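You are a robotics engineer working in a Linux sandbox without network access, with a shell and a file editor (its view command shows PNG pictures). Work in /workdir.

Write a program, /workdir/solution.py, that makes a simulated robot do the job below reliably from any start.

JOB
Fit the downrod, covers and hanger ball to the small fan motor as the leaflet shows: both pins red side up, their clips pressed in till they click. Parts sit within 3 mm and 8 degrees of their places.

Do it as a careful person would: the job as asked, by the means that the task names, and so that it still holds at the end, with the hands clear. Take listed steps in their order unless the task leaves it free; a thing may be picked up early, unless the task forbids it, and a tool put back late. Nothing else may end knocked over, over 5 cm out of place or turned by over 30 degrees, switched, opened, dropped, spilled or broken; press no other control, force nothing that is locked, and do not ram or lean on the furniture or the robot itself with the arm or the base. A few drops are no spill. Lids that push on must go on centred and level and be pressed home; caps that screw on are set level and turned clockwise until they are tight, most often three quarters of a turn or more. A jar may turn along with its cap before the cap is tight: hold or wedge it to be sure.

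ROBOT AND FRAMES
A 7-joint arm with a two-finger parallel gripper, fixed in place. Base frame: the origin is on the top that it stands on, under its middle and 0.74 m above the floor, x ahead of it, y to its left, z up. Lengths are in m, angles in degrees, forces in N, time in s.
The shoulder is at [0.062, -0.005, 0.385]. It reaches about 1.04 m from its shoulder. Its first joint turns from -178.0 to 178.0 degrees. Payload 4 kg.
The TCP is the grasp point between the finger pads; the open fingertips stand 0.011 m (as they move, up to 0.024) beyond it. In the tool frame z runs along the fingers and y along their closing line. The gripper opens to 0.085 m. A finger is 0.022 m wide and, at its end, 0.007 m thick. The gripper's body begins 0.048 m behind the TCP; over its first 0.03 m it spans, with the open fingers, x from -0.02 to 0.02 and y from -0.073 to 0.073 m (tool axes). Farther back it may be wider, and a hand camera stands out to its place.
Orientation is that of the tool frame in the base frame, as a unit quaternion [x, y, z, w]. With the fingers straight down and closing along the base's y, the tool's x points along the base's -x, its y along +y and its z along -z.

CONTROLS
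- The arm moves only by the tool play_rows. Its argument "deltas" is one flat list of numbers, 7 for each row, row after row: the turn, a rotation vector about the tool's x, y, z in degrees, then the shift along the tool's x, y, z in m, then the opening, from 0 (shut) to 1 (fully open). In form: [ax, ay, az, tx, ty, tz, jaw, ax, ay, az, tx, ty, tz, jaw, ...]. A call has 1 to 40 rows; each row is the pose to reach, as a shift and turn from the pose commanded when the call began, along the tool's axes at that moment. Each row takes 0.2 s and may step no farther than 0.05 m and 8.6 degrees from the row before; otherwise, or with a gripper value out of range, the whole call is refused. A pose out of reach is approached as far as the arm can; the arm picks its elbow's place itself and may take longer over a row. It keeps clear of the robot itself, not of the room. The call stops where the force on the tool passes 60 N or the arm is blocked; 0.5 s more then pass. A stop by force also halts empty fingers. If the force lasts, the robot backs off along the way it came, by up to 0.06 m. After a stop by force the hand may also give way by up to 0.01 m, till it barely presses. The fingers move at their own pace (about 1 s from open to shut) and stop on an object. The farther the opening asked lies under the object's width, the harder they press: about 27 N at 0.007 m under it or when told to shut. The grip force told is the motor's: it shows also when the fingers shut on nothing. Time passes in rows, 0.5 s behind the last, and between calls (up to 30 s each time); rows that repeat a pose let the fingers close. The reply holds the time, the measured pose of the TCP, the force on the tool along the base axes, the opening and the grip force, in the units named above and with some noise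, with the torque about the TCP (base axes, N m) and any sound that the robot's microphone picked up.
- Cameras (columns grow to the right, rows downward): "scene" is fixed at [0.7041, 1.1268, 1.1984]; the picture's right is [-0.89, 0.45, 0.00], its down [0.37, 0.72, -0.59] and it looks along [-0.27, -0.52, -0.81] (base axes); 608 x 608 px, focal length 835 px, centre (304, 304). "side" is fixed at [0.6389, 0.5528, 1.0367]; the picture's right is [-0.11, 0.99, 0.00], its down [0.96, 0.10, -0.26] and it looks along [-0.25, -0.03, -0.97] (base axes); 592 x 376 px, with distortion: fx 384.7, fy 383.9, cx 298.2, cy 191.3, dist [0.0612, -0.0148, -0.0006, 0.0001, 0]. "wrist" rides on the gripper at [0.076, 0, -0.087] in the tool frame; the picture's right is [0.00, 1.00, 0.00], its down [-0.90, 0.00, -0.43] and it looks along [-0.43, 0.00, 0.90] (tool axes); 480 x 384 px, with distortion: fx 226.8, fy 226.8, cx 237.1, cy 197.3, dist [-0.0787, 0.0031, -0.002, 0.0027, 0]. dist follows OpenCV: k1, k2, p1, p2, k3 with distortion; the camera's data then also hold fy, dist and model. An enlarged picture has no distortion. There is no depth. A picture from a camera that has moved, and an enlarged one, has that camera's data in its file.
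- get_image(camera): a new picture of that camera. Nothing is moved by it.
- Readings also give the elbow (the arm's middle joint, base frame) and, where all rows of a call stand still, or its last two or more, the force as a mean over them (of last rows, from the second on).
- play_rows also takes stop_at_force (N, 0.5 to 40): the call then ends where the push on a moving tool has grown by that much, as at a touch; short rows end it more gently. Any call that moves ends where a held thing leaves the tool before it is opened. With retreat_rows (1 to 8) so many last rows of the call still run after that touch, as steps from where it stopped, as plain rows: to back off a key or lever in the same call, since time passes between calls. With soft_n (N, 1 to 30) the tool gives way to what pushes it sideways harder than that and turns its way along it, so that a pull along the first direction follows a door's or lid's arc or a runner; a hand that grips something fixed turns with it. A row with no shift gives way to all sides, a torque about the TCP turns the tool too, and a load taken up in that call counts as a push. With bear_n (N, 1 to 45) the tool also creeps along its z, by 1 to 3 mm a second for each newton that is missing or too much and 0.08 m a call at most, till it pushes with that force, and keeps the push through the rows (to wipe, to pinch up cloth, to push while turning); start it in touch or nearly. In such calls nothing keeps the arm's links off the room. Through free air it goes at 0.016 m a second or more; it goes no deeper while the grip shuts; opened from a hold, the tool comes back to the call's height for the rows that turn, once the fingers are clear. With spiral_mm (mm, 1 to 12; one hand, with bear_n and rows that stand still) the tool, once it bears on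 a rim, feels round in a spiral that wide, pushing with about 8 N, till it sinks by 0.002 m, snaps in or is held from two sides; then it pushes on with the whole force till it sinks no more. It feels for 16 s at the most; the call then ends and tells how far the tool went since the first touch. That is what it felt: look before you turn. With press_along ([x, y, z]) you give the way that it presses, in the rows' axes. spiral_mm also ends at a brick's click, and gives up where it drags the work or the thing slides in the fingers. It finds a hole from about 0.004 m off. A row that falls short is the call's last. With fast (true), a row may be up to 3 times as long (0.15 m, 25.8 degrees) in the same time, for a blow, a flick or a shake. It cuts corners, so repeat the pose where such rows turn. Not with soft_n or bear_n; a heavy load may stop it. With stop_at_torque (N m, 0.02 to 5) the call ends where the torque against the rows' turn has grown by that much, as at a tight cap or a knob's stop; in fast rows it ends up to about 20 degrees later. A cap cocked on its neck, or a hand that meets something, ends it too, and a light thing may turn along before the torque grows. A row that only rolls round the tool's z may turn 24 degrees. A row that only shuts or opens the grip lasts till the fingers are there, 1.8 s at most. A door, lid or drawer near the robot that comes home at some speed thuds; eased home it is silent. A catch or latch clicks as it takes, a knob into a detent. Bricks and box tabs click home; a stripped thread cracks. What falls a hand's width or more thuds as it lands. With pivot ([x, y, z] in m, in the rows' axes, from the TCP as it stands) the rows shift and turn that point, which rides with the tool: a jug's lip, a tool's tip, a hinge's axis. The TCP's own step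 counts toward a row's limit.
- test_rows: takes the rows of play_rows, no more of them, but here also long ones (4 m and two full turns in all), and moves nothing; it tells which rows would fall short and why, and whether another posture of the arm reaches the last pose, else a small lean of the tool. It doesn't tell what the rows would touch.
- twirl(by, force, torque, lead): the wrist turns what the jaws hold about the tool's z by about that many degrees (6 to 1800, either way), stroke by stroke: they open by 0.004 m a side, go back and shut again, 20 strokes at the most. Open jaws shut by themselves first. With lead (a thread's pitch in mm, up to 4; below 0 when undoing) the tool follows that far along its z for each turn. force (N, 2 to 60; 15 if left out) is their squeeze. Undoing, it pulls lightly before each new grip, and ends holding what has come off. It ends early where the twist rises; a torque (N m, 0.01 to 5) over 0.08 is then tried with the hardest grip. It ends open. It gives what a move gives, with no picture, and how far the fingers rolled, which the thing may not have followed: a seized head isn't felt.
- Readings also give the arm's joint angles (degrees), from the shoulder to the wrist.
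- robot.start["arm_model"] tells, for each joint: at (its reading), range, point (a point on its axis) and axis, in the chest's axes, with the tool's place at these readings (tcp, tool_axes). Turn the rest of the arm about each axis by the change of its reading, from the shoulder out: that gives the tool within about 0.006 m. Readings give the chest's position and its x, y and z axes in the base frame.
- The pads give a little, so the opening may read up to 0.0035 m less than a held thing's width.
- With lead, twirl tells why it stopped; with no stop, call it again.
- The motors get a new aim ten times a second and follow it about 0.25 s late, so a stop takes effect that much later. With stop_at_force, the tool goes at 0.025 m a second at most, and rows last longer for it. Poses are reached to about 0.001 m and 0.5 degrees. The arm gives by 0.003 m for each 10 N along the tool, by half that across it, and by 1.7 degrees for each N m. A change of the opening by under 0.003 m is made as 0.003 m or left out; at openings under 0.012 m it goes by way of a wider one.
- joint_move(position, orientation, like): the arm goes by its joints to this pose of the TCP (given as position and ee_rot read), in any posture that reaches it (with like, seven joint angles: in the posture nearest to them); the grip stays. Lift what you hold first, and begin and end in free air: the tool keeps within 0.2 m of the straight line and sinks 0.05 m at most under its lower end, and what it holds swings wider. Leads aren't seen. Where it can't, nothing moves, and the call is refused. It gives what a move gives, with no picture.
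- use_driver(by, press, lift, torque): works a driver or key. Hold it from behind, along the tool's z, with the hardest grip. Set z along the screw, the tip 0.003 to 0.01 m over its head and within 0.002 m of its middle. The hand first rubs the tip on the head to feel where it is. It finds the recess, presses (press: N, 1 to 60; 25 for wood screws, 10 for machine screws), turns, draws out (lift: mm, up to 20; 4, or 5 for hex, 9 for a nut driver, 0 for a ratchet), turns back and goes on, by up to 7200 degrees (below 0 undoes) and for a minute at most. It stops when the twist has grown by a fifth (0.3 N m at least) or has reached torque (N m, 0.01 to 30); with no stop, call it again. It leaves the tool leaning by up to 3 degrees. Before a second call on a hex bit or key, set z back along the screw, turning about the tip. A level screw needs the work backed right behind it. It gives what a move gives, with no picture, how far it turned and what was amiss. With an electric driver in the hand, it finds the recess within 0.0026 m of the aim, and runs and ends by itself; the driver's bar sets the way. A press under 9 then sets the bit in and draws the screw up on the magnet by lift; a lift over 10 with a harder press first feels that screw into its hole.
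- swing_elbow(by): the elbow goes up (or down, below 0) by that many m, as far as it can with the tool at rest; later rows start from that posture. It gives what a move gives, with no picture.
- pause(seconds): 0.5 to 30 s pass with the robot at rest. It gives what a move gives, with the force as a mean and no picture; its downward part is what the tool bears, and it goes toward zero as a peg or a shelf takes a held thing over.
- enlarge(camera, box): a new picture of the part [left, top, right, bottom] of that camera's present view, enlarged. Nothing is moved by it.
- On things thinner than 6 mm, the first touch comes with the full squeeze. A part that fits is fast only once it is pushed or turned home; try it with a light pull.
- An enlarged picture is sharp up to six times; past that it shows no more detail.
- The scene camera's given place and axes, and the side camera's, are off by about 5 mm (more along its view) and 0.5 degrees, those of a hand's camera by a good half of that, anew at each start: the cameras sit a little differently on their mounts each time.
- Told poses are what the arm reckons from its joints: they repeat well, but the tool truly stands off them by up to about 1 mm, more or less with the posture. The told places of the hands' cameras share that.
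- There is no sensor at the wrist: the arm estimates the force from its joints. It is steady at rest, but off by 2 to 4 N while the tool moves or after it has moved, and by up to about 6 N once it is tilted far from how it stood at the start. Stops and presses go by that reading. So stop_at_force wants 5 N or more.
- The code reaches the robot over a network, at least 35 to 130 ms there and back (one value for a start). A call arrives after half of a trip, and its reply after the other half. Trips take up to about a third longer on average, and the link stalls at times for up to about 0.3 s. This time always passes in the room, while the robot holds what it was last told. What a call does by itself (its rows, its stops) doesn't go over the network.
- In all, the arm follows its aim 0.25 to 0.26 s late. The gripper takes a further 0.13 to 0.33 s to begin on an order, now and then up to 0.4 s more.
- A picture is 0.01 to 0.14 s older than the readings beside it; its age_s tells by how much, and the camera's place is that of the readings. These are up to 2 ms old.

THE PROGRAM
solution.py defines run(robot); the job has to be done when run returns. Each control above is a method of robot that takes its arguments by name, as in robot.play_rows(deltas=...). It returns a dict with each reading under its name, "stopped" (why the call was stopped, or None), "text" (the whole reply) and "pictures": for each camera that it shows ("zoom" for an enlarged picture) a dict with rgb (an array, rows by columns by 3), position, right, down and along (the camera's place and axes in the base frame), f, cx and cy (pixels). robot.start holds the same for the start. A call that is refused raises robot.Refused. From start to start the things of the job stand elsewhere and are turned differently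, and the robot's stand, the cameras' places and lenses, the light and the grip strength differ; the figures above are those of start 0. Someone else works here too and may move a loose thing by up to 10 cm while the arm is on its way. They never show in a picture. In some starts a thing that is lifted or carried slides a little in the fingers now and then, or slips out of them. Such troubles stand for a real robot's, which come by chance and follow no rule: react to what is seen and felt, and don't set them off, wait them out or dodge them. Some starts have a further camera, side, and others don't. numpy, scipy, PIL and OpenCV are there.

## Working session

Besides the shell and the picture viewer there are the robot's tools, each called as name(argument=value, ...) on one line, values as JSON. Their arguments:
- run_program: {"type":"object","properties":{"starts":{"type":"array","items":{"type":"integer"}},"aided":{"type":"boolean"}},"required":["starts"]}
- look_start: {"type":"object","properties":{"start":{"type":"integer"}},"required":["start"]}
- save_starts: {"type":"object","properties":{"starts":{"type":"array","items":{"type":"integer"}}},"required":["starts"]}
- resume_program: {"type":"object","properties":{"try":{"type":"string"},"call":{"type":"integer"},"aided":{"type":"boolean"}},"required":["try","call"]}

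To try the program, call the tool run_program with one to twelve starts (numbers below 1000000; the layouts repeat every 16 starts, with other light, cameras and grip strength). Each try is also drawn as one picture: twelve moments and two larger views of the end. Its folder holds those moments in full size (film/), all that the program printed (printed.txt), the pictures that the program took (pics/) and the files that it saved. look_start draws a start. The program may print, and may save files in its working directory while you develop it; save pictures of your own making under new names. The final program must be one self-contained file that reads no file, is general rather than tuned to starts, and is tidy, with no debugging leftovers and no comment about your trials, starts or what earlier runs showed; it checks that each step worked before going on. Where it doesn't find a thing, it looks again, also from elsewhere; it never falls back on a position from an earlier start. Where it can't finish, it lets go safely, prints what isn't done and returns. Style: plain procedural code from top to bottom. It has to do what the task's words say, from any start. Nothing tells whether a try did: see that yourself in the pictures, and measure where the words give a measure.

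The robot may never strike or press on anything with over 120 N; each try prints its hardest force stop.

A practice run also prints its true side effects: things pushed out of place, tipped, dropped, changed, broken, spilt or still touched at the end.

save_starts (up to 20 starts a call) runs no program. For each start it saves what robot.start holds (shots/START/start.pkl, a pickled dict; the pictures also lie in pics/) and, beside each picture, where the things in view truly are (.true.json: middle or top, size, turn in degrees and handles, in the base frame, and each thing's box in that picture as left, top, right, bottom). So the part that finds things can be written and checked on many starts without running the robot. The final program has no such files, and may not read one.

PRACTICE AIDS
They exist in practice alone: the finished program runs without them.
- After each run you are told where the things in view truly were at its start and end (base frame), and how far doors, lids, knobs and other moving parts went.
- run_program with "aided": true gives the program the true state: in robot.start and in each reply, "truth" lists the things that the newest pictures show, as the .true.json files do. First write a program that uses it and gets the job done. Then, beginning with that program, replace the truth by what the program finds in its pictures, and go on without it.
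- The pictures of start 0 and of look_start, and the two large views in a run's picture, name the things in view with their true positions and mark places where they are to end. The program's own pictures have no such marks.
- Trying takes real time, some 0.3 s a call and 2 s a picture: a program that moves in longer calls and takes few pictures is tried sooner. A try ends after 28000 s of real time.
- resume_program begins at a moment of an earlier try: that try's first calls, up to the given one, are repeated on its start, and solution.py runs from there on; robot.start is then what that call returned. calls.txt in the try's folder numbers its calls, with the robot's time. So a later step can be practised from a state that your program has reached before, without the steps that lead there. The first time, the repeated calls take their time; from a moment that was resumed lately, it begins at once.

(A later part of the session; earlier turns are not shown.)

```bash
cd /workdir; cat src/b_shapes2.py src/g_find.py; cat build.sh; cat t/stress.py
```

```text
def motor_shape():
    return turned_shape(
        [(0, 9), (90, 9), (105, 30), (105, 52), (98, 66), (80, 76), (50, 81), (28, 82), (28, 84), (16, 84),
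         (16, 123), (13.7, 123), (11.2, 120), (11.2, 91), (0, 91)], rims=(8, 10, 11, 12), flanks=(9,), pitch=1.2,
        marks=[both_sides(rectangle(16.5, 26.5, -1.5, 1.5, 84.2, 0.5)), cross_hole(16, 3.35, LOWER_HOLE)])


def board_shape():
    lines = np.vstack([rectangle(-360, 360, -190, 130, z, 7) for z in (0, BOARD_TOP)])
    return block_shape([(-360, 360, -190, 130, -20, BOARD_TOP)], lines, pitch=50)


def holders_shape():
    """The rod's holder, the ball's peg, the clips' blocks and the two pin rests, in the kit frame."""
    x, y = ROD_HOLDER
    blocks = [(x - a, x + a, y - b, y + b, BOARD_TOP, 33) for a, b in ((19, 7), (17, 12), (12, 17), (7, 19))]
    blocks += [(x - 12, x + 12, y - 12, y + 12, BOARD_TOP, 24) for x, y in CLIP_BLOCKS]
    blocks.append((267, 283, 47, 63, BOARD_TOP, 30))
    for y in (-42, -124):
        blocks += [(159, 171, y - 9, y + 9, BOARD_TOP, 25), (191, 199, y - 4, y + 4, BOARD_TOP, 17)]
    return block_shape(blocks, pitch=20)


def rod_shape():
    line = [stroke([(10.75, y, 24), (10.75, y, 128)], 2.5) for y in (-0.8, 0.8)]
    return turned_shape([(8.4, 0), (10.65, 0), (10.65, ROD_LENGTH - 0.4), (10.4, ROD_LENGTH), (8.4, ROD_LENGTH)],
                        rims=(1, 3, 4), flanks=(1,),
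                        marks=[both_sides(np.vstack(line)), cross_hole(10.65, 3.35, 16), cross_hole(10.65, 3.35, 136)])


def cover_shape():
    return turned_shape([(41, 0), (43.2, 0), (41.2, 8), (40.2, 18), (39.2, 35), (37.2, 52), (32.7, 62), (18, 62), (18, 79.5),
                         (13.55, 88), (11.6, 88), (11.6, 62), (14, 58), (30, 58), (35, 35)],
                        rims=(1, 6, 9, 10), flanks=(1, 2, 3, 4, 5, 7, 8))


def ring_shape():
    return turned_shape([(20.5, 0), (29, 0), (29, 10), (20.5, 10), (18.7, 8), (18.7, 2)],
                        rims=(0, 1, 2, 3, 4, 5), flanks=(1,), pitch=1.0)


def canopy_shape():
    return turned_shape([(19, 0), (27.05, 0), (27.05, 13), (39.5, 20), (51, 30), (56.4, 41), (60.15, 52), (58.7, 52), (53, 41),
                         (47, 31.5), (37, 22.5), (26, 15), (24, 3), (19, 2)], rims=(1, 6, 13), flanks=(1, 2, 3, 4, 5))


def ball_shape():
    return turned_shape([(11.2, 0), (16.7, 0), (21, 8), (23.1, 18.8), (16, 18.8), (16, 50.2), (15, 51.2), (6.9, 51.2),
                         (6.9, 48), (11.2, 48)], rims=(3, 6, 7), flanks=(1, 2, 4), pitch=1.2,
                        marks=[both_sides(rectangle(8.1, 14.3, -1.6, 1.6, 51.4, 0.5)), cross_hole(16, 3.3, BALL_HOLE)])


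def pin_shape():
    """Origin where the shank leaves the head; the shank runs along -x and the red face looks along z."""
    shank = turned_shape([(0, -PIN_LENGTH), (1.3, -PIN_LENGTH), (3, -39.4), (3, 0), (0, 0)], rims=(1,), flanks=(1, 2), pitch=0.8)
    axis, a = turn(Y, 90), np.linspace(0, 2 * np.pi, 25)
    hole = stroke(np.c_[1.62 * np.cos(a) - PIN_HOLE, 1.62 * np.sin(a), np.sqrt(9 - (1.62 * np.sin(a)) ** 2)], 9)
    head = block_shape([(0, 11, -6, 6, -7, 7)], pitch=6)
    corners = np.array([(x, y, z) for x in (0.27, 10.7) for y in (-5.75, 5.75) for z in (-6.75, 6.75)])
    edges = [stroke([corners[i], corners[i + k]], 0.8)[1:-1] for k in (1, 2, 4) for i in range(8) if not i & k]
    lines = [moved(axis, shank["lines"][::3]), hole, moved(turn(X, 180), hole), *edges,
             rectangle(0.78, 10.2, -5.25, 5.25, 7.1, 0.6)]
    return dict(lines=np.vstack(lines), flanks=shank["flanks"], axis=axis, bound=(np.array([-16.0, 0, 0]), 29.0),
                solid=lambda points: head["solid"](points) | shank["solid"](points @ axis[:3, :3]),
                distance=lambda points: np.minimum(head["distance"](points), shank["distance"](points @ axis[:3, :3])),
                skin=np.vstack([head["skin"], carry(axis, shank["skin"][::3])]))


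def clip_shape():
    """Origin at the tip of the straight leg; the loop stands along z and bulges along y."""
    course = [(0, 0), (0, 24.3), (-1.2, 27.5), (-3, 30.2), (-3.4, 33.8), (-2.8, 37.5), (0, 39.8), (3.6, 40.6), (6.9, 39.5),
              (9.4, 37), (9.8, 34), (8.8, 29.3), (6.9, 24), (1.8, 14.4), (2.2, 12.8), (4.5, 10), (4.2, 6.5), (7.2, 0)]
    wire = stroke([(0, y, z) for y, z in course], 0.6)
    return dict(block_shape([(-0.7, 0.7, -4, 10.5, 0, 41.3)], wire), wire=True, solid=lambda points: points[..., 0] > np.inf)


SHAPES = dict(motor=motor_shape(), board=board_shape(), holders=holders_shape(), rod=rod_shape(), cover=cover_shape(),
              ring=ring_shape(), canopy=canopy_shape(), ball=ball_shape(), pin=pin_shape(), clip=clip_shape())
STAND = block_shape([(-85, 140, -140, 240, 0, 115), (-90, -5, 135, 220, 100, 1200)], pitch=500)   # the robot's plate and pole

# Colours, points that have them, and the way that these must face to be seen, if any.
PAINT = dict(
    rod=[("white", circle(5, z, 4)[:, :3], None) for z in (50, 120)], cover=[("white", circle(26, 45, 10)[:, :3], None)],
    ring=[("brass", circle(24, 6, 10)[:, :3], None)], canopy=[("white", circle(44, 26, 10)[:, :3], None)],
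    ball=[("black", circle(14, 25, 10)[:, :3], None), ("red", np.array([(x, 0, 51.4) for x in (-12, -10, 10, 12)]), Z)], clip=[],
    pin=[("grey", np.outer(range(-32, -2, 6), X), None), ("other", carry(shift(-20, 0, 0) @ turn(Y, 90), circle(11, 0, 10)[:, :3]), None)] + [
        ("grey" if roll else "red", carry(turn(X, roll), circle(2, 6.5, 4)[:, :3] + 5.5 * X), turn(X, roll)[:3, 2])
        for roll in (0, 90, 180, 270)])
# ---------------------------------------------------------------- measuring parts

SEEN = 0.55   # the agreement from which a part counts as seen


def tool_now():
    return rig["tool"] @ rig["drift"]


def pose_of(name):
    return tool_now() @ things[name]["T"] if things[name]["held"] else things[name]["T"]


def middle_of(name):
    return carry(pose_of(name), things[name]["shape"]["bound"][0])


def bystanders(but=None):
    """What may stand between a camera and a part."""
    return [thing for name, thing in things.items() if name != but and not thing.get("lost")]


def share_in_sight(view, name):
    return len(outline(view, things[name], bystanders())[0]) / len(things[name]["shape"]["lines"])


def both_cameras(point, size):
    wrist, scene = close_up("wrist", point, size), close_up("scene", point, size)
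    scene["drift"] = wrist["drift"]
    return [wrist, scene]


def frame_size(shape):
    return 2.3 * shape["bound"][1] + 20


def doubt_resting(body, spread):
    """Doubts a pose along and about the base's axes through the middle of the part."""
    return doubt(body, spread, inverse(body["T"]) @ shift(carry(body["T"], body["shape"]["bound"][0])))


def agreement(found):
    """The share of an outline that lies on edges, over several views, each counted by how much of it it shows.

    A view that agrees counts for more than one that doesn't, since something unknown may stand in that one's way."""
    weights = np.minimum(found[:, 1], 0.3) * (0.3 + found[:, 0])
    return float(found[:, 0] @ weights / max(weights.sum(), 0.15))


def best_fit(views, bodies, free, others, searches, enough=0.75):
    """Fits the free bodies, the drift and the scene camera, with ever wider searches while a body sits badly.

    Changes nothing; returns the first body's agreement, and each unknown with its fitted pose."""
    unknowns = [*free, views[0]["drift"], views[1]["lens"]]
    start, best = [u["T"] for u in unknowns], None
    for search in searches:
        found = fit([(view, body) for body in bodies for view in views], unknowns, search, others)
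        quality = [agreement(rows) for rows in found.reshape(len(bodies), len(views), 2)]
        if best is None or sum(quality) > sum(best[0]) + 0.03:
            best = quality, [(u, u["T"]) for u in unknowns]
        for u, T in zip(unknowns, start):
            u["T"] = T
        if min(best[0]) > enough:
            break
    return best[0][0], best[1]


def observe(views, free, fixed=()):
    """Refits the free things to the views, and the arm's drift by the fixed ones.

    Returns the agreement of the first of the free things; if that one is not seen, nothing is changed."""
    bodies = [things[name] for name in (*free, *fixed)]
    quality, fitted = best_fit(views, bodies, bodies[:len(free)], bystanders(), (0, 4, 12))
    if quality > SEEN:
        for unknown, T in fitted:
            unknown["T"] = T
        rig["drift"] = views[0]["drift"]["T"]
    return quality


def match(view, part, body, points, tangents, reach):
    """Slides an outline and the part's colours over the picture by up to reach mm. Returns the best score and its shift."""
    steps = int(reach * pixels_per_mm(view, body))
    scores = shift_scores(view, body, *pixels_and_normals(view, body, points, tangents), steps)
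    colours = patches(part, placed(body, view), eye_pose(view)[:3, 3])
    for colour, probes in colours:
        weight = 0.35 if colour == "other" else 0.6
        scores *= 1 - weight + weight * slide([colour_maps(view)[colour]] * len(probes), project(view, probes), steps)
    _, score, _, jump = cv2.minMaxLoc(scores)
    telling = part != "pin" or any(colour == "red" for colour, _ in colours)
    return score * (1.0 if telling else 0.75), np.subtract(jump, steps)


def tint(views, part, body, others):
    """How well the colours at a part's place match its own, in the views that show them."""
    matches = {}
    for view in views:
        for colour, probes in patches(part, placed(body, view), eye_pose(view)[:3, 3]):
            probes = probes[in_sight(view, probes, others)]
            if len(probes):
                matches.setdefault(colour, []).append(sample(colour_maps(view)[colour], project(view, probes)[None]).mean())
    return float(np.mean([np.mean(values) for values in matches.values()] or [1.0]))


def redness(views, pin):
    """How red the place of a pin's red face is, in the view that shows it best, if only as a sliver."""
    probes = np.array([circle(2, z, 4)[:, :3] + 5.5 * X for z in (6.8, 7.2, 7.6)])
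    facing = [view for view in views if unit(carry(inverse(placed(pin, view)), eye_pose(view)[:3, 3]))[2] > 0.03]
    return max((sample(colour_maps(view)["red"], project(view, carry(placed(pin, view), probes))).mean(axis=1).max()
                for view in facing), default=0.0)


def likeliest(views, name, guesses, resting=False):
    """Fits the most promising of these guesses at a part. Returns the best one's agreement, its likeness and itself.

    The likeness goes by the colours and, for a part that rests on the floor, by whether it touches that."""
    part, others, rated = kind(name), bystanders(name), []

    def promise(body):
        outlines = [(view, *outline(view, body, others)) for view in views]
        return sum(match(view, part, body, points[::2], tangents[::2], 4)[0] for view, points, tangents in outlines if len(points) > 24)

    for body in sorted(guesses, key=promise, reverse=True)[:5]:
        quality, fitted = best_fit(views, [body], [body], others, (0, 5), enough=0.9)
        body["T"] = fitted[0][1]
        flipped = dict(body, T=body["T"] @ turn(X, 180))
        if part == "pin" and redness(views, flipped) > max(0.3, redness(views, body)):
            body = flipped
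        afloat = np.clip(abs(floor_distance(part, body["T"])) - 2, 0, 4) if resting else 0
        rated.append((quality, (0.4 + 0.6 * tint(views, part, body, others)) * (1 - 0.06 * afloat), body))
    return max(rated, key=lambda rating: rating[0] * rating[1])


# ---------------------------------------------------------------- finding the parts

def attitudes(part, fallen):
    """For each way that a part may rest, its poses turned about the vertical."""
    found = []
    for rest in rests(part)[:None if fallen else 1]:
        upright, large = abs(rest[2, 2]) > 0.999, SHAPES[part]["bound"][1] > 50
        step = 360 if upright and part not in ("ball", "clip") else 5 if large else 12
        rolls = (0, 90, 180, 270) if part == "pin" and rest[2, 2] > 0.9 else (0,)
        found.append([turn(Z, yaw) @ rest @ turn(X, roll) for yaw in range(0, 180 if upright and part != "clip" else 360, step) for roll in rolls])
    return found


def scan(view, part, spots, poses, reach):
    """Slides the part in each pose over the picture, up to reach mm from each spot. Returns pairs of score and pose."""
    shape, eye, found = SHAPES[part], eye_pose(view)[:3, 3], []
    for spot, pose in product(spots, poses):
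        body = dict(T=shift(spot) @ pose, shape=shape, held=False)
        points, tangents = edges_from(shape, carry(inverse(body["T"]), eye))
        chosen = np.linspace(0, len(points) - 1, 130).astype(int)
        chosen = chosen[~hidden(carry(body["T"], points[chosen]), eye, shape, body["T"])]
        score, jump = match(view, part, body, points[chosen], tangents[chosen], reach)
        middle = carry(body["T"], shape["bound"][0])
        found.append((score, shift(on_plane(view, project(view, middle) + jump, middle[2]) - middle) @ body["T"]))
    return found


def best_first(found, least):
    return [T for score, T in sorted(found, key=lambda pair: -pair[0]) if score > least]


def sweep(view, part, fallen):
    """Scans all of the board and the table round it that the view shows. Returns poses, the likeliest first."""
    found = []
    for poses in attitudes(part, fallen):
        pitch = np.clip(2600 / carry(poses[0], SHAPES[part]["skin"])[:, 2].max(), 25, 130)
        spots = carry(kit(), [(x + pitch / 2, y + pitch / 2, BOARD_TOP) for x in np.arange(-450, 450, pitch)
                              for y in np.arange(-225, 165, pitch)])
        found += scan(view, part, spots[in_picture(view, project(view, spots), -pitch / 3)], poses, 0.6 * pitch)
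    return best_first(found, 0.25)


def variants(part, T, eye):
    """Guesses at a part that is seen at about T: turned about its axis and, at the board's edge, tilted."""
    shape = SHAPES[part]
    middle = carry(T, shape["bound"][0])
    edge = np.abs(carry(inverse(kit()), middle)[:2] - SHAPES["board"]["bound"][0][:2]) - [360, 160]
    astride = bool(abs(edge.max()) < shape["bound"][1])
    if part == "pin":
        tilts = [turn(np.cross(Z, T[:3, 0]), tilt) for tilt in (0, -6, -12, 9, 17, 24)]
        spins = [turn(X, roll) for roll in (0, 90, 180, 270)]
    else:
        tilts = [turn(kit()[:3, 1 - np.argmax(edge)], tilt) for tilt in (0, 12, -12)]
        spins = [turn(Z, spin) for spin in (range(0, 180, 15) if part in ("rod", "ball") else (0,))]
    guesses = []
    for (tilt, on_table), spin in product([(tilts[0], True)] * astride + [(tilt, False) for tilt in tilts[:9 if astride else 1]], spins):
        pose = turned_about(T @ spin, middle, tilt)
        for _ in range(4):
            gap = carry(pose, shape["skin"])[:, 2].min() if on_table else floor_distance(part, pose)
            pose = shift((middle - eye) * gap / (eye[2] - middle[2])) @ pose
        guesses.append(doubt_resting(dict(T=pose, shape=shape, held=False), [3, 3, 2, *[5 if astride else 2] * 2, 8]))
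    return guesses


def recognise(name, T, fallen=None):
    """Looks closely for a part at T or, if told whether it may have fallen, in any pose there. Returns whether it is found."""
    part, shape = kind(name), SHAPES[kind(name)]
    middle = carry(T, shape["bound"][0])
    views = both_cameras(middle, frame_size(shape) + 15)
    guesses = [doubt_resting(dict(T=T, shape=shape, held=False), [3, 3, 2, 2, 2, 8])]
    if fallen is not None:
        poses = [pose for poses in attitudes(part, fallen) for pose in poses]
        rough = best_first(scan(views[0], part, [[*middle[:2], BOARD_TOP]], poses, 20), 0.15)[:4]
        guesses = [guess for pose in rough for guess in variants(part, pose, eye_pose(views[0])[:3, 3])]
    if guesses:
        quality, likeness, body = likeliest(views, name, guesses, resting=fallen is not None)
        if max(quality * likeness, quality - 0.3) > (0.78 if part == "clip" else 0.58) and is_vacant(name, body["T"]):
            things[name] = dict(body, quality=quality)
            return True
    return False


def look_for(name, view, poses, fallen):
    """Looks at the part's holder and then at the first few different places of these poses. Returns whether it is found."""
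    if any(recognise(name, T) for T in holder_poses(name)):
        return True
    tried = []
    for T in poses():
        middle = carry(T, SHAPES[kind(name)]["bound"][0])
        new = len(tried) < 4 and all(np.linalg.norm(middle - other) > 20 for other in tried)
        if new and is_vacant(name, T) and len(in_sight(view, middle[None], bystanders(name))):
            tried.append(middle)
            if recognise(name, T, fallen):
                return True
    return False


def search(names, near=()):
    """Looks down on the table from one place after another, first over the given points, till the parts are found."""
    missing, fallen = list(names), len(near) > 0
    lookouts = [carry(inverse(kit()), point)[:2] for point in near]
    for x, y in lookouts + [(230, -50), (-230, -50), (0, -130), (330, -150), (-330, -150), (150, 60), (-150, 60)]:
        with suppress(Trouble):
            over(x, y)
            view = mosaic()
            swept = cache(lambda part: sweep(view, part, fallen))
            missing = [name for name in missing if not look_for(name, view, lambda: swept(kind(name)), fallen)]
        if not missing:
            return
    raise Impasse("not found: " + ", ".join(missing))


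#!/bin/bash
# build.sh [test.py]: concatenates src into solution.py (with dev tracing and a test's run() if given); always refreshes core.py
cd /workdir; cat src/*.py > core.py
if [ -n "$1" ]; then cat core.py t/trace.py $1 > solution.py; else cp core.py solution.py; fi
python3 -m py_compile solution.py
import os, json
_start = int(os.getcwd().split('start')[-1]); _todo = json.load(open('/workdir/stress.json')).get(str(_start), {})
log('STRESS', _todo)
def true_clips():
    seen = set()
    for cam in ('wrist', 'scene'):
        for t in rig['robot'].get_image(camera=cam).get('truth', []):
            c = carry(inverse(kit()), 1000 * np.array(t['centre']))
            if any(k in t['name'] for k in ('clip', 'pin')) and np.hypot(*c[:2]) < 60 and tuple(c) not in seen:
                seen.add(tuple(c)); log('TRUE', t['name'], c, 'yaw %.1f' % wrapped(t['yaw'] - heading(kit()[:3, 0])), 'tilt', t.get('tilt'))
_press_down = press_down
def press_down(name, line, length, give):
    if give < 2 and _todo.pop('weak ' + name, None): log('INJECT weak'); length = misfit(name)[0] - 2.5; give = -5
    return _press_down(name, line, length, give)
_let_go = let_go
def let_go(name):
    hurt = False
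    if 'clicked' in things[name] and 'yaw ' + name in _todo:
        log('INJECT yaw'); hurt = True
        glide(turned_about(rig['aim'], pose_of(name)[:3, 3], turn(Z, _todo.pop('yaw ' + name))), pace=1, stop_at_force=6)
    if is_entered(name) and 'roll ' + name in _todo:
        log('INJECT roll'); hurt = True
        push(name, 4, 10); roll_by(name, _todo.pop('roll ' + name)); push(name, 0.5, 6)
    _let_go(name)
    if hurt: things[name]['T'] = seat_of(name)
    if kind(name) in ('pin', 'clip') and is_entered(name): true_clips()
_travel = travel
def travel(goal):
    name = held()
    if name and 'drop ' + name in _todo:
        up = _todo.pop('drop ' + name); log('INJECT drop')
        glide(raised(rig['aim'], up))
        rig['robot'].play_rows(deltas=[0, 0, 0, 0, 0, 0, min(1, (rig['width'] + 14) / 85)])
        glide(rig['aim'], dwell=4)
    return _travel(goal)
_wrap('press_from_above', lambda *a: true_clips())
_run = run
def run(robot):
    try: _run(Traced(robot))
    except Exception:
        log(traceback.format_exc()); print(traceback.format_exc()[-400:])
    log('END real', int(time.time() - _t0))
```

```bash
cd /workdir; cat t/lowroll.py | head -40; python3 -m t.lowroll 026 027 2>&1 | cut -c1-260 | head -60
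```

```text
# the true tilt of the lower pin through an aided run, from the truth stored with the views
import pickle,sys,glob,re,numpy as np
for run in sys.argv[1:]:
    phase={}; cur=''
    for l in open(f'runs/{run}/log.txt'):
        if l.startswith('>>') or l.startswith('DONE'): cur=l.strip()[:28]
        m=re.match(r'\s+view (\d+)',l)
        if m: phase[int(m[1])]=cur
    last=None; out=[]
    for n in sorted(phase):
        tr=pickle.load(open(f'runs/{run}/view{n:03d}.pkl','rb'))['truth'] or []
        for t in tr:
            if t['name']=='cross pin' and abs(t['centre'][2]-.107)<.002:
                if last is None or abs(t['tilt']-last)>=2: out.append('v%d[%s]:%d'%(n,phase[n],t['tilt'])); last=t['tilt']
    print(run,*out[-14:],sep='\n   ' if len(sys.argv)<4 else ' ')
Traceback (most recent call last):
  File "/workdir/t/lowroll.py", line 5, in <module>
    for l in open(f'runs/{run}/log.txt'):
             ~~~~^^^^^^^^^^^^^^^^^^^^^^^
FileNotFoundError: [Errno 2] No such file or directory: 'runs/026/log.txt'
```

```bash
cd /workdir; diff src_026/h_fit.py src_027/h_fit.py | grep '^<' | head -150; cat t/trace.py
```

```text
<             ball=(0.8, 0.8, 0.4, 0.7, 0.7, 1.5))
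<     """Where a part is to end, or so far short of that. A clip stands upright in its pin's hole, however the pin has rolled."""
<     if kind(name) == "clip":
<         hole, upright = [-PIN_HOLE, 0, 0], seat_of(host)
<         T = shift(carry(T, hole) - carry(upright, hole)) @ upright
<     upright = angle_between(off_seat(name)[:3, 2], Z) < 20 and abs(yaw_of(name)) < 35
<     return kind(name) == "clip" and not thing["held"] and not thing.get("lost") and abs(short) < 4 and beside < 4 and upright
<         starts = [turned_about(thing["T"], pinch, aligning(face, Y))] + starts * (angle_between(face, Y) > 4)
<     before = doubt_resting(things[lead], [2, 2, 0.02, 0.01, 0.01, 0.7])["T"]
<     A pin may have rolled. A clip may have turned, and its straight leg alone would pass for a clip seen edge-on."""
<         if kind(name) == "clip" or before < 0.75:
<             turned = [doubt(dict(thing, T=thing["T"] @ turn(Z, yaw)), spread) for yaw in range(-45, 46, 15)]
<             quality, _, body = likeliest(views, name, turned if kind(name) == "clip" else rolled_guesses(name))
<     """Orders an opening for the empty hand, once nothing stands between the fingers or close beside them."""
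<         if min(hand_room(tool_now(), width, ["table"]) for width in np.linspace(rig["width"], opening, 8)) > 5:
<     set_jaws(opening)
<     """Opens the fingers, for a clip no wider than the rod beside it allows, and takes the hand away."""
<     stops = [last, *[-2] * (kind(name) == "clip"), *np.linspace(last, first, int((first - last) / 45) + 2)[1:]]
<         return [beside] * can_stand(seat_of(name) @ shift(beside) @ tool, 10) + halts
<         if abs(roll) < 3.5:
<         roll_by(name, -np.clip(0.9 * roll, -90, 90))
< def press_down(name, line, length, most):
<     Under load the arm gives way to the side, which would twist the clip; each step makes up for that."""
<         off = line - rig["tool"][:3, 3]
<         if "snap" in rig["heard"] or np.linalg.norm(rig["force"] - bias) > most or -off @ down > length:
<     look_from(middle_of(name), heading(-seat_of(name)[:3, 0]), 25, 190)
<     look_at_resting(name)
<     reach_for_clip(name, best_reach(name, fingertip_presses()), LOOP_TOP, 4)
<     snapped = press_down(name, rig["tool"][:3, 3] + to_hole(name, LOOP_TOP), 4, 45)
<     look_at_fitted(name)
<     look_at_fitted(name)
<     if press_down(name, line, misfit(name)[0] + 4.5, 32):
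<     for _ in range(3 if "clicked" in thing else 0):
<     look_at_fitted(name)
<     back_off(name)
<     if held() and kind(name) != "clip":
<         put_aside(name)
<     if kind(name) == "clip":
<     """Fetches the part, fits it and checks it, and for a clip its pin too; tries anew when something goes wrong."""
<     pin, troubled = name.replace("clip", "pin"), False
<     for _ in range(14):
<             if pin != name and not is_done(pin):
<                 free_hand()
<                 fit_part(pin)
<             if stands_askew(name):
<                 square_up(name)
<             elif is_done(name):
<             elif stands_in_pin(name):
<                 press_from_above(name)
<             else:
<                 fetch(name)
<                 fit_held(name)
<             left.pop(0)


# ======== development tracing
import pickle, time, traceback
np.set_printoptions(precision=1, suppress=True, linewidth=200)
_log = [None]; _n = [0]; _t0 = time.time()
def log(*a):
    if _log[0] is None: _log[0] = open('log.txt', 'a', buffering=1)
    print(*a, file=_log[0])
def pose_text(T):
    return '%s %s' % (np.round(T[:3, 3], 1), np.round(Rotation.from_matrix(T[:3, :3]).as_euler('ZYX', degrees=True), 1))
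def in_kit(T):
    return inverse(kit()) @ T if 'motor' in things else T
class Traced:
    def __init__(s, robot): s.r = robot; s.start = robot.start; s.Refused = robot.Refused; s.n = 0
    def __getattr__(s, name):
        def call(**k):
            extra = {a: b for a, b in k.items() if a not in ('deltas', 'position', 'orientation', 'like')}
            try: r = getattr(s.r, name)(**k)
            except s.Refused as e:
                log('  REFUSED', name, e, np.round(k.get('like', 0))); raise
            s.n += 1
            if 'position' in r:
                T = shift(1000 * np.array(r['position'])); T[:3, :3] = Rotation.from_quat(r['ee_rot']).as_matrix()
                known = ('stopped', 'text', 't', 'position', 'ee_rot', 'force', 'wrist_torque', 'width', 'grasp_force', 'joint angles', 'elbow', "joints allow a turn about the tool's z of", 'chest position', 'chest axes', 'truth', 'pictures')
                log(' #%d' % s.n, name[:5], extra or '', 't', r['t'], pose_text(in_kit(T)), 'F', in_kit(np.eye(4))[:3, :3] @ r['force'], 'w', round(r['width'] * 1000, 1), ('STOP ' + r['stopped'][11:50]) if r['stopped'] else '', {a: b for a, b in r.items() if a not in known and a != 'mean force' and not a.startswith('stopped')} or '', np.round(r['joint angles']).astype(int) if name == 'joint_move' else '')
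            else: log(' #%d' % s.n, name, k.get('camera', r['text'][:200]))
            if 'truth' in r: rig['truth'] = r['truth']
            return r
        return call
_make_view = make_view
def make_view(picture, camera):
    v = _make_view(picture, camera); _n[0] += 1; v['id'] = _n[0]
    with open('view%03d.pkl' % _n[0], 'wb') as f:
        pickle.dump(dict(picture={k: (cv2.imencode('.png', np.asarray(x).astype(np.uint8))[1] if k == 'rgb' else x) for k, x in picture.items()}, camera=camera, joints=rig['joints'], arm=rig['arm'], tool=rig['tool'], width=rig['width'], mount=rig['mount'], drift=rig['drift'], call=getattr(rig['robot'], 'n', 0),
                         lens={k: l['T'] for k, l in rig['lens'].items()}, things={k: (t['T'], t['held']) for k, t in things.items()}, truth=rig.get('truth')), f)
    log('   view', _n[0], camera)
    return v

def checkpoint(label):
    n = rig['robot'].n
    state = dict(rig={k: v for k, v in rig.items() if k != 'robot' and not isinstance(k, tuple)}, things={k: {a: b for a, b in t.items() if a != 'shape'} for k, t in things.items()}, n=n, view=_n[0])
    pickle.dump(state, open('state%03d.pkl' % n, 'wb')); log('==== checkpoint', label, 'call', n)
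def restore(robot, run, n):
    state = pickle.load(open('/workdir/runs/%s/state%03d.pkl' % (run, n), 'rb'))
    rig.clear(); things.clear(); rig.update(state['rig'], robot=Traced(robot)); rig['robot'].n = state['n']; _n[0] = state['view']
    for k, t in state['things'].items(): things[k] = dict(t, shape=SHAPES[k.split()[-1]])
    log('restored', run, n, 'off by', np.array(robot.start['position']) * 1000 - rig['tool'][:3, 3] if 'position' in robot.start else '')

def _wrap(name, after):
    f = globals()[name]
    def g(*a, **k):
        t = time.process_time(); before = {n: th['T'] for n, th in things.items()}
        r = f(*a, **k)
        try: after(r, before, time.process_time() - t, *a, **k)
        except Exception as e: log('trace hook failed', name, repr(e))
        return r
    globals()[name] = g
_last = {}
_wrap('fit', lambda r, b, t, *a, **k: _last.update(found=r.round(2).tolist()))
def _obs(r, before, t, views, free, fixed=()):
    log('OBSERVE', 'ok' if r > SEEN else 'BAD', free, list(fixed), '%.2f' % r, _last['found'][:2], 'drift', pose_text(rig['drift']))
    for n in free:
        m = ''
        if n in SEATS and SEATS[n][0] in things and misfit(n)[1] < 40: m = 'misfit %s' % np.round(misfit(n), 1)
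        log('     ', n, 'change', pose_text(inverse(before[n]) @ things[n]['T']), 'now', pose_text(in_kit(pose_of(n))), m)
_wrap('observe', _obs)
def _lik(r, before, t, views, name, guesses, resting=False):
    log('LIKELIEST', name, 'of', len(guesses), 'q %.2f colour %.2f' % r[:2], pose_text(inverse(things[name]['T']) @ r[2]['T'] if r[2]['held'] else in_kit(r[2]['T'])), 'cpu %.0f' % t)
_wrap('likeliest', _lik)
_wrap('recognise', lambda r, b, t, name, T, fallen=None: log('RECOGNISE', name, r, fallen, pose_text(in_kit(T)), 'cpu %.0f' % t))
_wrap('finds_it_slid', lambda r, b, t, name: log('SLID?', name, r))
_wrap('stations_of', lambda r, b, t, name: log('STATIONS', name, np.round(r[:2]).tolist()) if 'clip' in name else None)
_wrap('shows_clip', lambda r, b, t, name, s: log('shows', s[0], r))
def _plan(r, before, t, name, goals, *a, **k):
    log('PLAN', name, 'cpu %.0f' % t, None if r is None else (pose_text(r[0]['T']), 'w %.0f cost %.0f' % (r[0]['width'], r[0]['cost']), 'place ' + pose_text(in_kit(r[2])) if r[2] is not None else 'direct short %.0f roll %.0f' % (r[1]['short'], r[1]['roll'])))
_wrap('plan_taking', _plan)
_wrap('calibrate', lambda *a: log('CALIBRATE', _last['found'], pose_text(rig['lens']['wrist']['T'])))
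_wrap('calibrate_scene_camera', lambda *a: log('SCENE', _last['found'], pose_text(rig['lens']['scene']['T'])))
_wrap('survey', lambda *a: checkpoint('survey'))
def _done(r, b, t, name):
    log('DONE', name, np.round(misfit(name), 1), pose_text(in_kit(pose_of(name)))); rig['done'] = rig.get('done', []) + [name]; checkpoint(name)
_wrap('fit_part', _done)
def _announce(name):
    f = globals()[name]
    def g(*a, **k):
        log('>>', name, *[x for x in a if isinstance(x, (str, float, int))]); return f(*a, **k)
    globals()[name] = g
for _f in ('pick', 'lift', 'lay_down', 'bring_in', 'slide_home', 'click_home', 'let_go', 'recover', 'put_aside', 'inspect_pin', 'find_hole', 'press_down', 'roll_upright', 'stand_tall', 'search', 'press_from_above', 'square_up', 'right_pin', 'inspect_clip'): _announce(_f)
def _trouble(self, *a): log('TROUBLE', *a); Exception.__init__(self, *a)
Trouble.__init__ = _trouble
```

```bash
cd /workdir; ls runs | tail -40; df -h /workdir | tail -1; python3 -m t.lowroll $(ls runs | grep -E '^02[67]_') 2>&1 | cut -c1-300
```

```text
021_start175
022_start175
023_start175
024_start175
025_start176
025_start177
025_start178
025_start179
025_start180
025_start181
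025_start182
025_start183
025_start184
025_start185
025_start186
025_start187
026_start188
026_start189
026_start190
026_start191
026_start192
026_start193
026_start194
026_start195
026_start196
026_start197
026_start198
026_start199
027_start200
027_start201
027_start202
027_start203
027_start204
027_start205
027_start206
027_start207
027_start208
027_start209
027_start210
027_start211
/dev/vda        252G   18G   64G  22% /
026_start188 v61[>> bring_in lower pin]:0 v116[>> press_down lower clip 10.]:2 v118[>> let_go lower clip]:7 v250[>> let_go upper pin]:5 v278[>> press_down upper clip 9.7]:7
026_start189 v53[>> bring_in lower pin]:1 v112[>> find_hole lower clip]:9 v114[>> let_go lower clip]:1 v242[>> slide_home upper pin]:6 v246[>> slide_home upper pin]:8 v250[>> slide_home upper pin]:14 v262[>> let_go upper pin]:16 v289[>> let_go upper clip]:18
026_start190 v55[>> bring_in lower pin]:1
026_start191 v61[>> bring_in lower pin]:1 v116[>> press_down lower clip 9.3]:4 v118[>> press_down lower clip 9.3]:1 v319[>> slide_home upper pin]:5 v323[>> let_go upper pin]:7 v362[>> let_go upper clip]:2
026_start192 v53[>> bring_in lower pin]:0 v77[>> let_go lower pin]:2 v118[>> press_down lower clip 10.]:4 v120[>> let_go lower clip]:0 v216[>> slide_home ball]:7 v240[>> slide_home upper pin]:9 v242[>> slide_home upper pin]:7 v254[>> slide_home upper pin]:9 v258[>> let_go upper pin]:6
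026_start193 v69[>> bring_in lower pin]:1
026_start194 v53[>> bring_in lower pin]:1
026_start195 v61[>> bring_in lower pin]:2 v118[>> find_hole lower clip]:5 v120[>> find_hole lower clip]:1 v124[>> press_down lower clip 9.4]:4 v126[>> press_down lower clip 9.4]:1 v287[>> press_down upper clip 9.6]:3
026_start196 v51[>> bring_in lower pin]:0 v106[>> press_down lower clip 9.8]:4 v108[>> press_down lower clip 9.8]:1 v224[>> slide_home upper pin]:3 v232[>> slide_home upper pin]:7 v240[>> let_go upper pin]:9
026_start197 v61[>> bring_in lower pin]:1 v116[>> press_down lower clip 9.5]:3 v120[>> let_go lower clip]:1
026_start198 v63[>> bring_in lower pin]:1 v128[>> let_go lower clip]:4 v186[>> slide_home canopy]:6 v234[>> slide_home upper pin]:3 v238[>> slide_home upper pin]:6 v242[>> slide_home upper pin]:0 v309[>> let_go upper clip]:3
026_start199 v61[>> bring_in lower pin]:1 v116[>> let_go lower clip]:12 v122[>> roll_upright lower pin]:10 v124[>> roll_upright lower pin]:1
027_start200 v91[>> bring_in lower pin]:1 v156[>> recover lower clip]:65 v168[>> roll_upright lower pin]:50 v174[>> roll_upright lower pin]:2 v182[>> let_go lower pin]:0
027_start201 v60[>> bring_in lower pin]:1 v123[>> inspect_clip lower clip]:6 v129[>> roll_upright lower pin]:2 v137[>> let_go lower pin]:0 v141[>> square_up lower clip]:5 v145[>> inspect_clip lower clip]:15 v153[>> roll_upright lower pin]:4 v167[>> inspect_clip lower clip]:48
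027_start202 v51[>> bring_in lower pin]:0 v59[>> slide_home lower pin]:2 v91[>> let_go lower pin]:0 v116[>> inspect_clip lower clip]:7 v122[>> roll_upright lower pin]:9 v124[>> roll_upright lower pin]:1 v325[>> roll_upright upper pin]:9 v327[>> roll_upright upper pin]:13
027_start203 v158[>> find_hole lower clip]:16 v160[>> inspect_pin lower pin]:20 v168[>> pick lower pin]:22 v174[>> roll_upright lower pin]:1 v199[>> bring_in lower clip]:5 v201[>> find_hole lower clip]:13 v203[>> inspect_pin lower pin]:15 v217[>> roll_upright lower pin]:0 v219[>> roll_upright lower 
027_start204 v132[>> bring_in lower pin]:1 v193[>> inspect_clip lower clip]:4 v199[>> inspect_clip lower clip]:2 v205[>> inspect_clip lower clip]:12 v213[>> roll_upright lower pin]:1 v227[>> inspect_clip lower clip]:3 v233[>> inspect_clip lower clip]:1
027_start205 v62[>> bring_in lower pin]:4 v65[>> bring_in lower pin]:1 v291[>> recover upper clip]:8 v303[>> roll_upright upper pin]:0 v305[>> roll_upright upper pin]:2 v333[>> roll_upright upper pin]:4 v335[>> slide_home upper pin]:8 v339[>> let_go upper pin]:11 v359[>> recover upper clip]:15 v375[
027_start206 v51[>> bring_in lower pin]:2 v83[>> let_go lower pin]:0 v108[>> inspect_clip lower clip]:6 v114[>> inspect_clip lower clip]:11 v122[>> roll_upright lower pin]:1 v142[>> inspect_clip lower clip]:17 v150[>> roll_upright lower pin]:1
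027_start207 v63[>> bring_in lower pin]:2 v75[>> slide_home lower pin]:0 v122[>> inspect_clip lower clip]:2 v146[>> let_go cover]:0 v256[>> let_go upper pin]:7 v279[>> press_down upper clip 1.8]:5 v287[>> inspect_clip upper clip]:2 v297[>> slide_home upper pin]:0
027_start208 v55[>> bring_in lower pin]:1 v130[>> inspect_clip lower clip]:4 v136[>> roll_upright lower pin]:1 v172[>> bring_in ring]:18 v270[>> slide_home upper pin]:20 v278[>> slide_home upper pin]:18 v282[>> let_go upper pin]:20 v313[>> recover upper clip]:29 v325[>> roll_upright upper pin]:33 v3
027_start209 v63[>> bring_in lower pin]:1 v128[>> inspect_clip lower clip]:7 v132[>> pick lower clip]:2
027_start210 v63[>> bring_in lower pin]:1 v296[>> recover upper clip]:4 v312[>> roll_upright upper pin]:1 v332[>> inspect_clip upper clip]:6 v338[>> recover upper clip]:2 v350[>> roll_upright upper pin]:13 v354[>> roll_upright upper pin]:15 v376[>> press_down upper clip 5.0]:27
027_start211 v65[>> bring_in lower pin]:1 v128[>> inspect_clip lower clip]:3 v136[>> roll_upright lower pin]:0 v323[>> recover upper clip]:2 v335[>> roll_upright upper pin]:8 v355[>> roll_upright upper pin]:6 v365[>> let_go upper pin]:4 v371[>> roll_upright upper pin]:1 v405[>> roll_upright upper pi
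```

```bash
cd /workdir; cat t/press2.py; python3 -m t.press2 $(ls runs | grep -E '^026_') 2>&1 | cut -c1-330
```

```text
import re,sys,pickle,numpy as np
for run in sys.argv[1:]:
    L=open(f'runs/{run}/log.txt').read().split('\n')
    for i,l in enumerate(L):
        m=re.match(r'>> press_down (\w+) clip ([\d.]+) 32',l)
        if not m: continue
        def parse(l):
            v=re.findall(r'\[([^\]]*)\]',l); return [np.array(x.split(),float) for x in v[:3]]
        j=i
        while ' play_' not in L[j]: j-=1
        p0,_,F0=parse(L[j]); short=float(m[2])-4.5; out=[]; snap=False
        k=i+1
        while ' play_' in L[k]:
            p,e,F=parse(L[k]); d=F-F0
            if np.linalg.norm(d)>1.5 or 'snap' in L[k]: out.append('%.1f:%.0f/%.0f'%(short-(p0[2]-p[2]),d[2],d[1])+('*' if 'snap' in L[k] else ''))
            if 'snap' in L[k]: snap=True; break
            k+=1
        print(run[-3:],m[1][0],'lean %2.0f'%abs(e[1]),'OK ' if snap else 'NO ',' '.join(out))
188 l lean 32 OK  2.2:1/-2 1.8:2/-2 1.2:4/-3 1.2:5/-2 1.0:6/-1 -0.2:6/-2*
188 u lean  0 OK  1.4:-0/-1 0.1:2/0 -0.1:4/0 -0.8:6/-0*
189 l lean 25 NO  2.2:1/0 -0.1:4/0 -0.9:5/2 -1.3:5/3 -2.0:8/4 -3.3:9/5 -4.4:8/4 -4.3:3/2 -4.3:3/2
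189 u lean  2 OK  3.4:0/1 2.1:-1/1 1.3:-1/2 0.5:1/2 0.4:3/1 0.3:5/1 0.1:6/1 -0.2:8/1 -1.1:10/1*
190 l lean 34 OK  3.9:-0/-1 2.6:1/-1 1.5:-0/-0 0.5:1/-1 0.2:4/1 -0.2:6/0 -0.6:6/0 -1.3:7/0*
190 u lean  1 OK  1.9:-2/-0 1.2:-2/0 0.2:2/-0 0.2:5/0 -0.6:5/0*
191 l lean 32 OK  3.1:-1/-1 1.7:-1/-2 0.7:2/-1 0.2:5/-2 -0.0:5/1 -0.2:7/1 -1.4:9/3 -2.2:10/4 -2.4:10/4 -2.9:11/4 -3.3:12/4 -4.3:11/3*
191 u lean  1 NO  4.6:1/2 3.5:0/2 2.4:-1/1 1.5:-1/1 1.0:1/1 1.0:3/1 1.0:5/1 0.9:7/1 0.6:8/2 -0.2:11/4 -1.4:11/3 -2.3:12/6 -3.3:12/5 -3.6:14/5 -3.9:16/3 -3.9:16/2 -3.5:1/2 -3.5:1/2
192 l lean 32 OK  1.1:1/1 0.5:2/0 0.4:4/3 0.1:6/3 -0.3:7/3 -1.2:7/2 -1.7:7/3 -2.2:8/3 -3.3:9/4*
192 u lean  0 OK  0.3:2/1 0.1:3/0 0.1:5/1 -1.1:7/-1*
193 l lean 33 OK  0.7:1/1 0.5:4/2 0.1:4/3 -1.0:6/3*
193 u lean  2 OK  1.7:-1/1 -0.5:-0/-2 -1.4:2/-2 -1.6:4/-2 -2.5:4/-0*
194 l lean 33 OK  1.2:2/0 1.0:4/0 0.8:6/1 0.5:7/2 -0.9:6/4*
194 u lean  1 OK  2.6:2/-0 0.9:2/0 0.8:4/0 0.7:6/-0 0.6:8/1 0.5:9/1 -0.3:8/1*
195 l lean 25 OK  2.7:-1/-1 1.5:-0/-1 0.7:2/0 0.4:2/-1 0.2:5/-0 0.0:8/2 -0.5:10/2 -2.3:10/4 -3.2:12/5 -3.6:12/6 -4.6:13/6*
195 u lean  0 OK  -0.1:3/0 -0.5:5/-0 -0.5:6/1 -0.7:8/0 -0.9:10/0 -3.2:7/0*
196 l lean 32 OK  2.3:0/-2 0.6:2/-1 0.4:4/-0 0.2:6/0 -0.5:7/0 -1.0:9/2 -1.0:11/3 -1.4:13/4 -2.3:14/5 -3.2:16/7*
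196 u lean  0 OK  1.1:2/-0 1.0:4/-0 0.9:6/0 -0.2:7/0*
197 l lean 32 OK  0.7:2/0 0.2:5/0 -0.1:7/1 -0.2:10/2 -0.6:11/3 -1.3:11/3 -2.8:13/4*
197 u lean  1 OK  1.1:0/-1 -0.1:2/-1 -0.6:2/-0 -0.7:4/-1 -0.8:8/-1 -0.8:10/-2 -1.7:10/-1*
198 l lean 32 OK  2.0:-0/-1 0.4:2/1 0.2:5/0 0.2:7/1 -0.0:10/2 -0.8:11/4*
198 u lean  1 OK  2.5:-1/1 1.9:0/1 1.2:1/1 0.7:4/2 0.6:4/1 -0.4:6/2*
199 l lean 32 NO  0.6:2/0 0.1:4/1 -0.5:6/2 -1.3:6/3 -2.5:6/2 -3.3:7/3 -4.1:10/5 -4.2:11/6 -4.5:12/6
```

```bash
cd /workdir; ls runs/027_start208 | grep -v -E '^(view|state)' ; ls runs/027_start208/film | head -20; cat t/tr3.py; python3 -m t.tr3 027_start208 "DONE lower clip" 1 60 | cut -c1-220
```

```text
calls.txt
film
film.png
log.txt
pics
printed.txt
solution.py
00_0s.png
01_47s.png
02_106s.png
03_183s.png
04_280s.png
05_399s.png
06_539s.png
07_724s.png
08_924s.png
09_1093s.png
10_1319s.png
11_1508s.png
# truth of pin and clip at each wrist view, with moves, around the nth match of a pattern
import pickle,sys,re,numpy as np
run,pat,nth,count=sys.argv[1],sys.argv[2],int(sys.argv[3]),int(sys.argv[4])
L=open(f'runs/{run}/log.txt').read().split('\n')
i=[k for k,l in enumerate(L) if pat in l][nth-1]; last=''; out=0
for l in L[i:]:
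    s=None
    if l.startswith('>>') or l.startswith('TROUBLE'): s=l.strip()[:60]
    if ' play_' in l:
        v=re.findall(r'\[([^\]]*)\]',l); p,e,F=[np.array(x.split(),float) for x in v[:3]]
        s='  mv %s %s F %s w %s %s'%(p.tolist(),e.tolist(),F.tolist(),re.search(r' w ([\d.]+)',l)[1],'STOP' if 'STOP' in l else 'snap' if 'snap' in l else '')
    m=re.search(r'(\w+ clip) change.*now (.*)',l)
    if m: s='        est %s %s'%(m[1],re.sub(' +',' ',m[2]))
    m=re.match(r'\s+view (\d+) wrist',l)
    if m:
        d=pickle.load(open(f'runs/{run}/view{int(m[1]):03d}.pkl','rb')); tr=d['truth'] or []
        mo=[t for t in tr if 'motor' in t['name']]; o=[]
        if mo:
            a=np.radians(mo[0]['yaw']); R=np.array([[np.cos(a),np.sin(a),0],[-np.sin(a),np.cos(a),0],[0,0,1]])
            for t in tr:
                c=R@(np.array(t['centre'])-np.r_[mo[0]['centre'][:2],0])*1000
                if np.hypot(*c[:2])<70 and any(k in t['name'] for k in ('pin','clip')) and (c[2]>170)==('upper' in pat): o.append('%s %s t%s y%.0f'%(t['name'].split()[-1],np.round(c,1).tolist(),t.get('tilt'),(t['yaw']-mo[0]['yaw']+180)%360-180))
            s='     v'+m[1]+' '+' | '.join(o)
    if s: print(s); out+=1
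    if out>=count: break
>> pick cover
  mv [-62.4, 4.2, 191.5] [-179.5, 25.0, -179.9] F [0.3, -0.5, 0.4] w 56.3 
  mv [-62.9, 4.8, 310.3] [-179.5, 25.0, -179.9] F [0.4, -0.4, 0.1] w 56.3 
  mv [177.4, -15.1, 140.9] [-30.2, -50.0, 179.8] F [2.1, -1.2, 0.4] w 56.3 
     v146 pin [0.0, 0.0, 107.0] t0 y0
  mv [177.5, -15.3, 110.9] [-29.5, -50.4, 179.6] F [1.8, -2.0, 1.6] w 56.3 
     v148 pin [0.0, 0.0, 107.0] t0 y0
  mv [176.4, -15.3, 95.9] [-30.2, -50.5, -179.6] F [2.3, -1.4, 0.7] w 56.3 
  mv [176.6, -15.4, 95.9] [-30.3, -50.5, -179.4] F [1.9, -1.3, 1.0] w 36.0 
>> lift cover
  mv [176.0, -15.6, 109.4] [-30.2, -50.4, -179.5] F [2.0, -1.1, -1.1] w 36.0 
  mv [176.7, -15.5, 141.0] [-30.3, -50.5, -179.4] F [1.7, -1.7, -0.2] w 36.0 
     v150 pin [0.0, 0.0, 107.0] t0 y0
>> bring_in cover
  mv [176.0, -15.1, 339.3] [-30.3, -50.5, -179.4] F [2.5, -0.7, -0.5] w 36.0 
  mv [-8.8, 5.4, 353.3] [-30.7, -49.9, -179.4] F [2.3, -1.9, -0.9] w 36.0 
     v152 pin [0.0, 0.0, 107.0] t0 y0
     v154 pin [0.0, 0.0, 107.0] t0 y0
  mv [-7.6, 4.0, 336.8] [-29.6, -49.9, -179.4] F [2.5, -1.8, 1.2] w 36.0 
     v156 pin [0.0, 0.0, 107.0] t0 y0
  mv [-7.5, 3.2, 331.6] [-29.6, -50.3, -179.5] F [3.1, -1.6, -1.0] w 36.0 
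     v158 pin [0.0, 0.0, 107.0] t0 y0
  mv [-8.1, 4.5, 280.7] [-30.3, -50.2, -178.9] F [3.0, -0.8, -0.4] w 36.0 
>> slide_home cover
  mv [-7.6, 4.6, 221.0] [-30.4, -50.0, -178.9] F [0.9, -0.1, 0.7] w 36.0 
  mv [-7.7, 4.6, 169.2] [-30.2, -50.4, -179.1] F [1.7, -0.7, 3.4] w 36.0 
     v160 pin [0.0, 0.0, 107.0] t0 y0
     v162 pin [0.0, 0.0, 107.0] t0 y0
>> let_go cover
  mv [-7.5, 4.6, 168.4] [-30.2, -49.8, -179.0] F [1.9, -0.8, 0.7] w 56.3 
  mv [-8.0, 4.6, 218.4] [-30.2, -49.8, -179.0] F [1.8, -0.4, -0.4] w 56.3 
     v164 pin [0.0, 0.0, 107.0] t0 y0
>> pick ring
  mv [-8.0, 4.7, 218.1] [-30.2, -49.8, -179.0] F [1.7, -0.4, -0.4] w 76.5 
  mv [-8.5, 4.9, 249.5] [-30.0, -49.6, -179.2] F [2.1, -1.2, 0.3] w 76.5 
  mv [-268.2, -102.1, 76.8] [14.7, -44.0, -179.8] F [0.7, -1.0, 1.2] w 76.5 
     v166 pin [0.0, 0.0, 107.0] t0 y0
  mv [-267.7, -101.1, 48.3] [14.7, -43.9, -179.9] F [-0.0, -0.6, 0.0] w 76.5 
     v168 pin [0.0, 0.0, 107.0] t0 y0
  mv [-268.5, -101.4, 32.8] [15.0, -44.2, 179.6] F [-0.6, 0.2, 0.4] w 76.5 
  mv [-268.6, -101.3, 32.9] [15.3, -44.3, 179.8] F [0.6, -0.2, 4.4] w 57.3 
>> lift ring
  mv [-268.8, -101.2, 46.6] [15.4, -44.2, 179.7] F [0.6, -0.5, -1.0] w 57.3 
  mv [-268.7, -100.9, 77.3] [15.4, -44.2, 179.7] F [0.9, -0.9, -0.8] w 57.3 
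     v170 pin [0.0, 0.0, 107.0] t0 y0
>> bring_in ring
  mv [-268.9, -101.2, 160.3] [15.4, -44.2, 179.7] F [1.3, -0.8, -0.3] w 57.3 
     v172 pin [0.0, -1.0, 107.0] t18 y0
     v174 pin [0.0, -1.0, 107.0] t18 y0
>> bring_in ring
     v176 pin [0.0, -1.0, 107.0] t18 y0
     v178 pin [0.0, -1.0, 107.0] t18 y0
  mv [-0.7, 3.3, 274.6] [-29.9, -44.1, -179.5] F [1.0, -1.3, 1.2] w 56.3 
     v180 pin [0.0, -1.0, 107.0] t18 y0
  mv [-2.2, 2.9, 208.5] [-30.8, -44.2, -178.0] F [1.9, -1.5, 0.4] w 56.3 
     v182 pin [0.0, -1.0, 107.0] t18 y0
  mv [-2.4, 3.4, 201.9] [-30.1, -45.4, -179.0] F [1.7, -1.3, 0.3] w 56.3 
>> slide_home ring
  mv [-2.6, 3.3, 171.3] [-30.1, -45.5, -179.1] F [1.9, -1.9, 1.5] w 56.3 
     v184 pin [0.0, -1.0, 107.0] t18 y0
```

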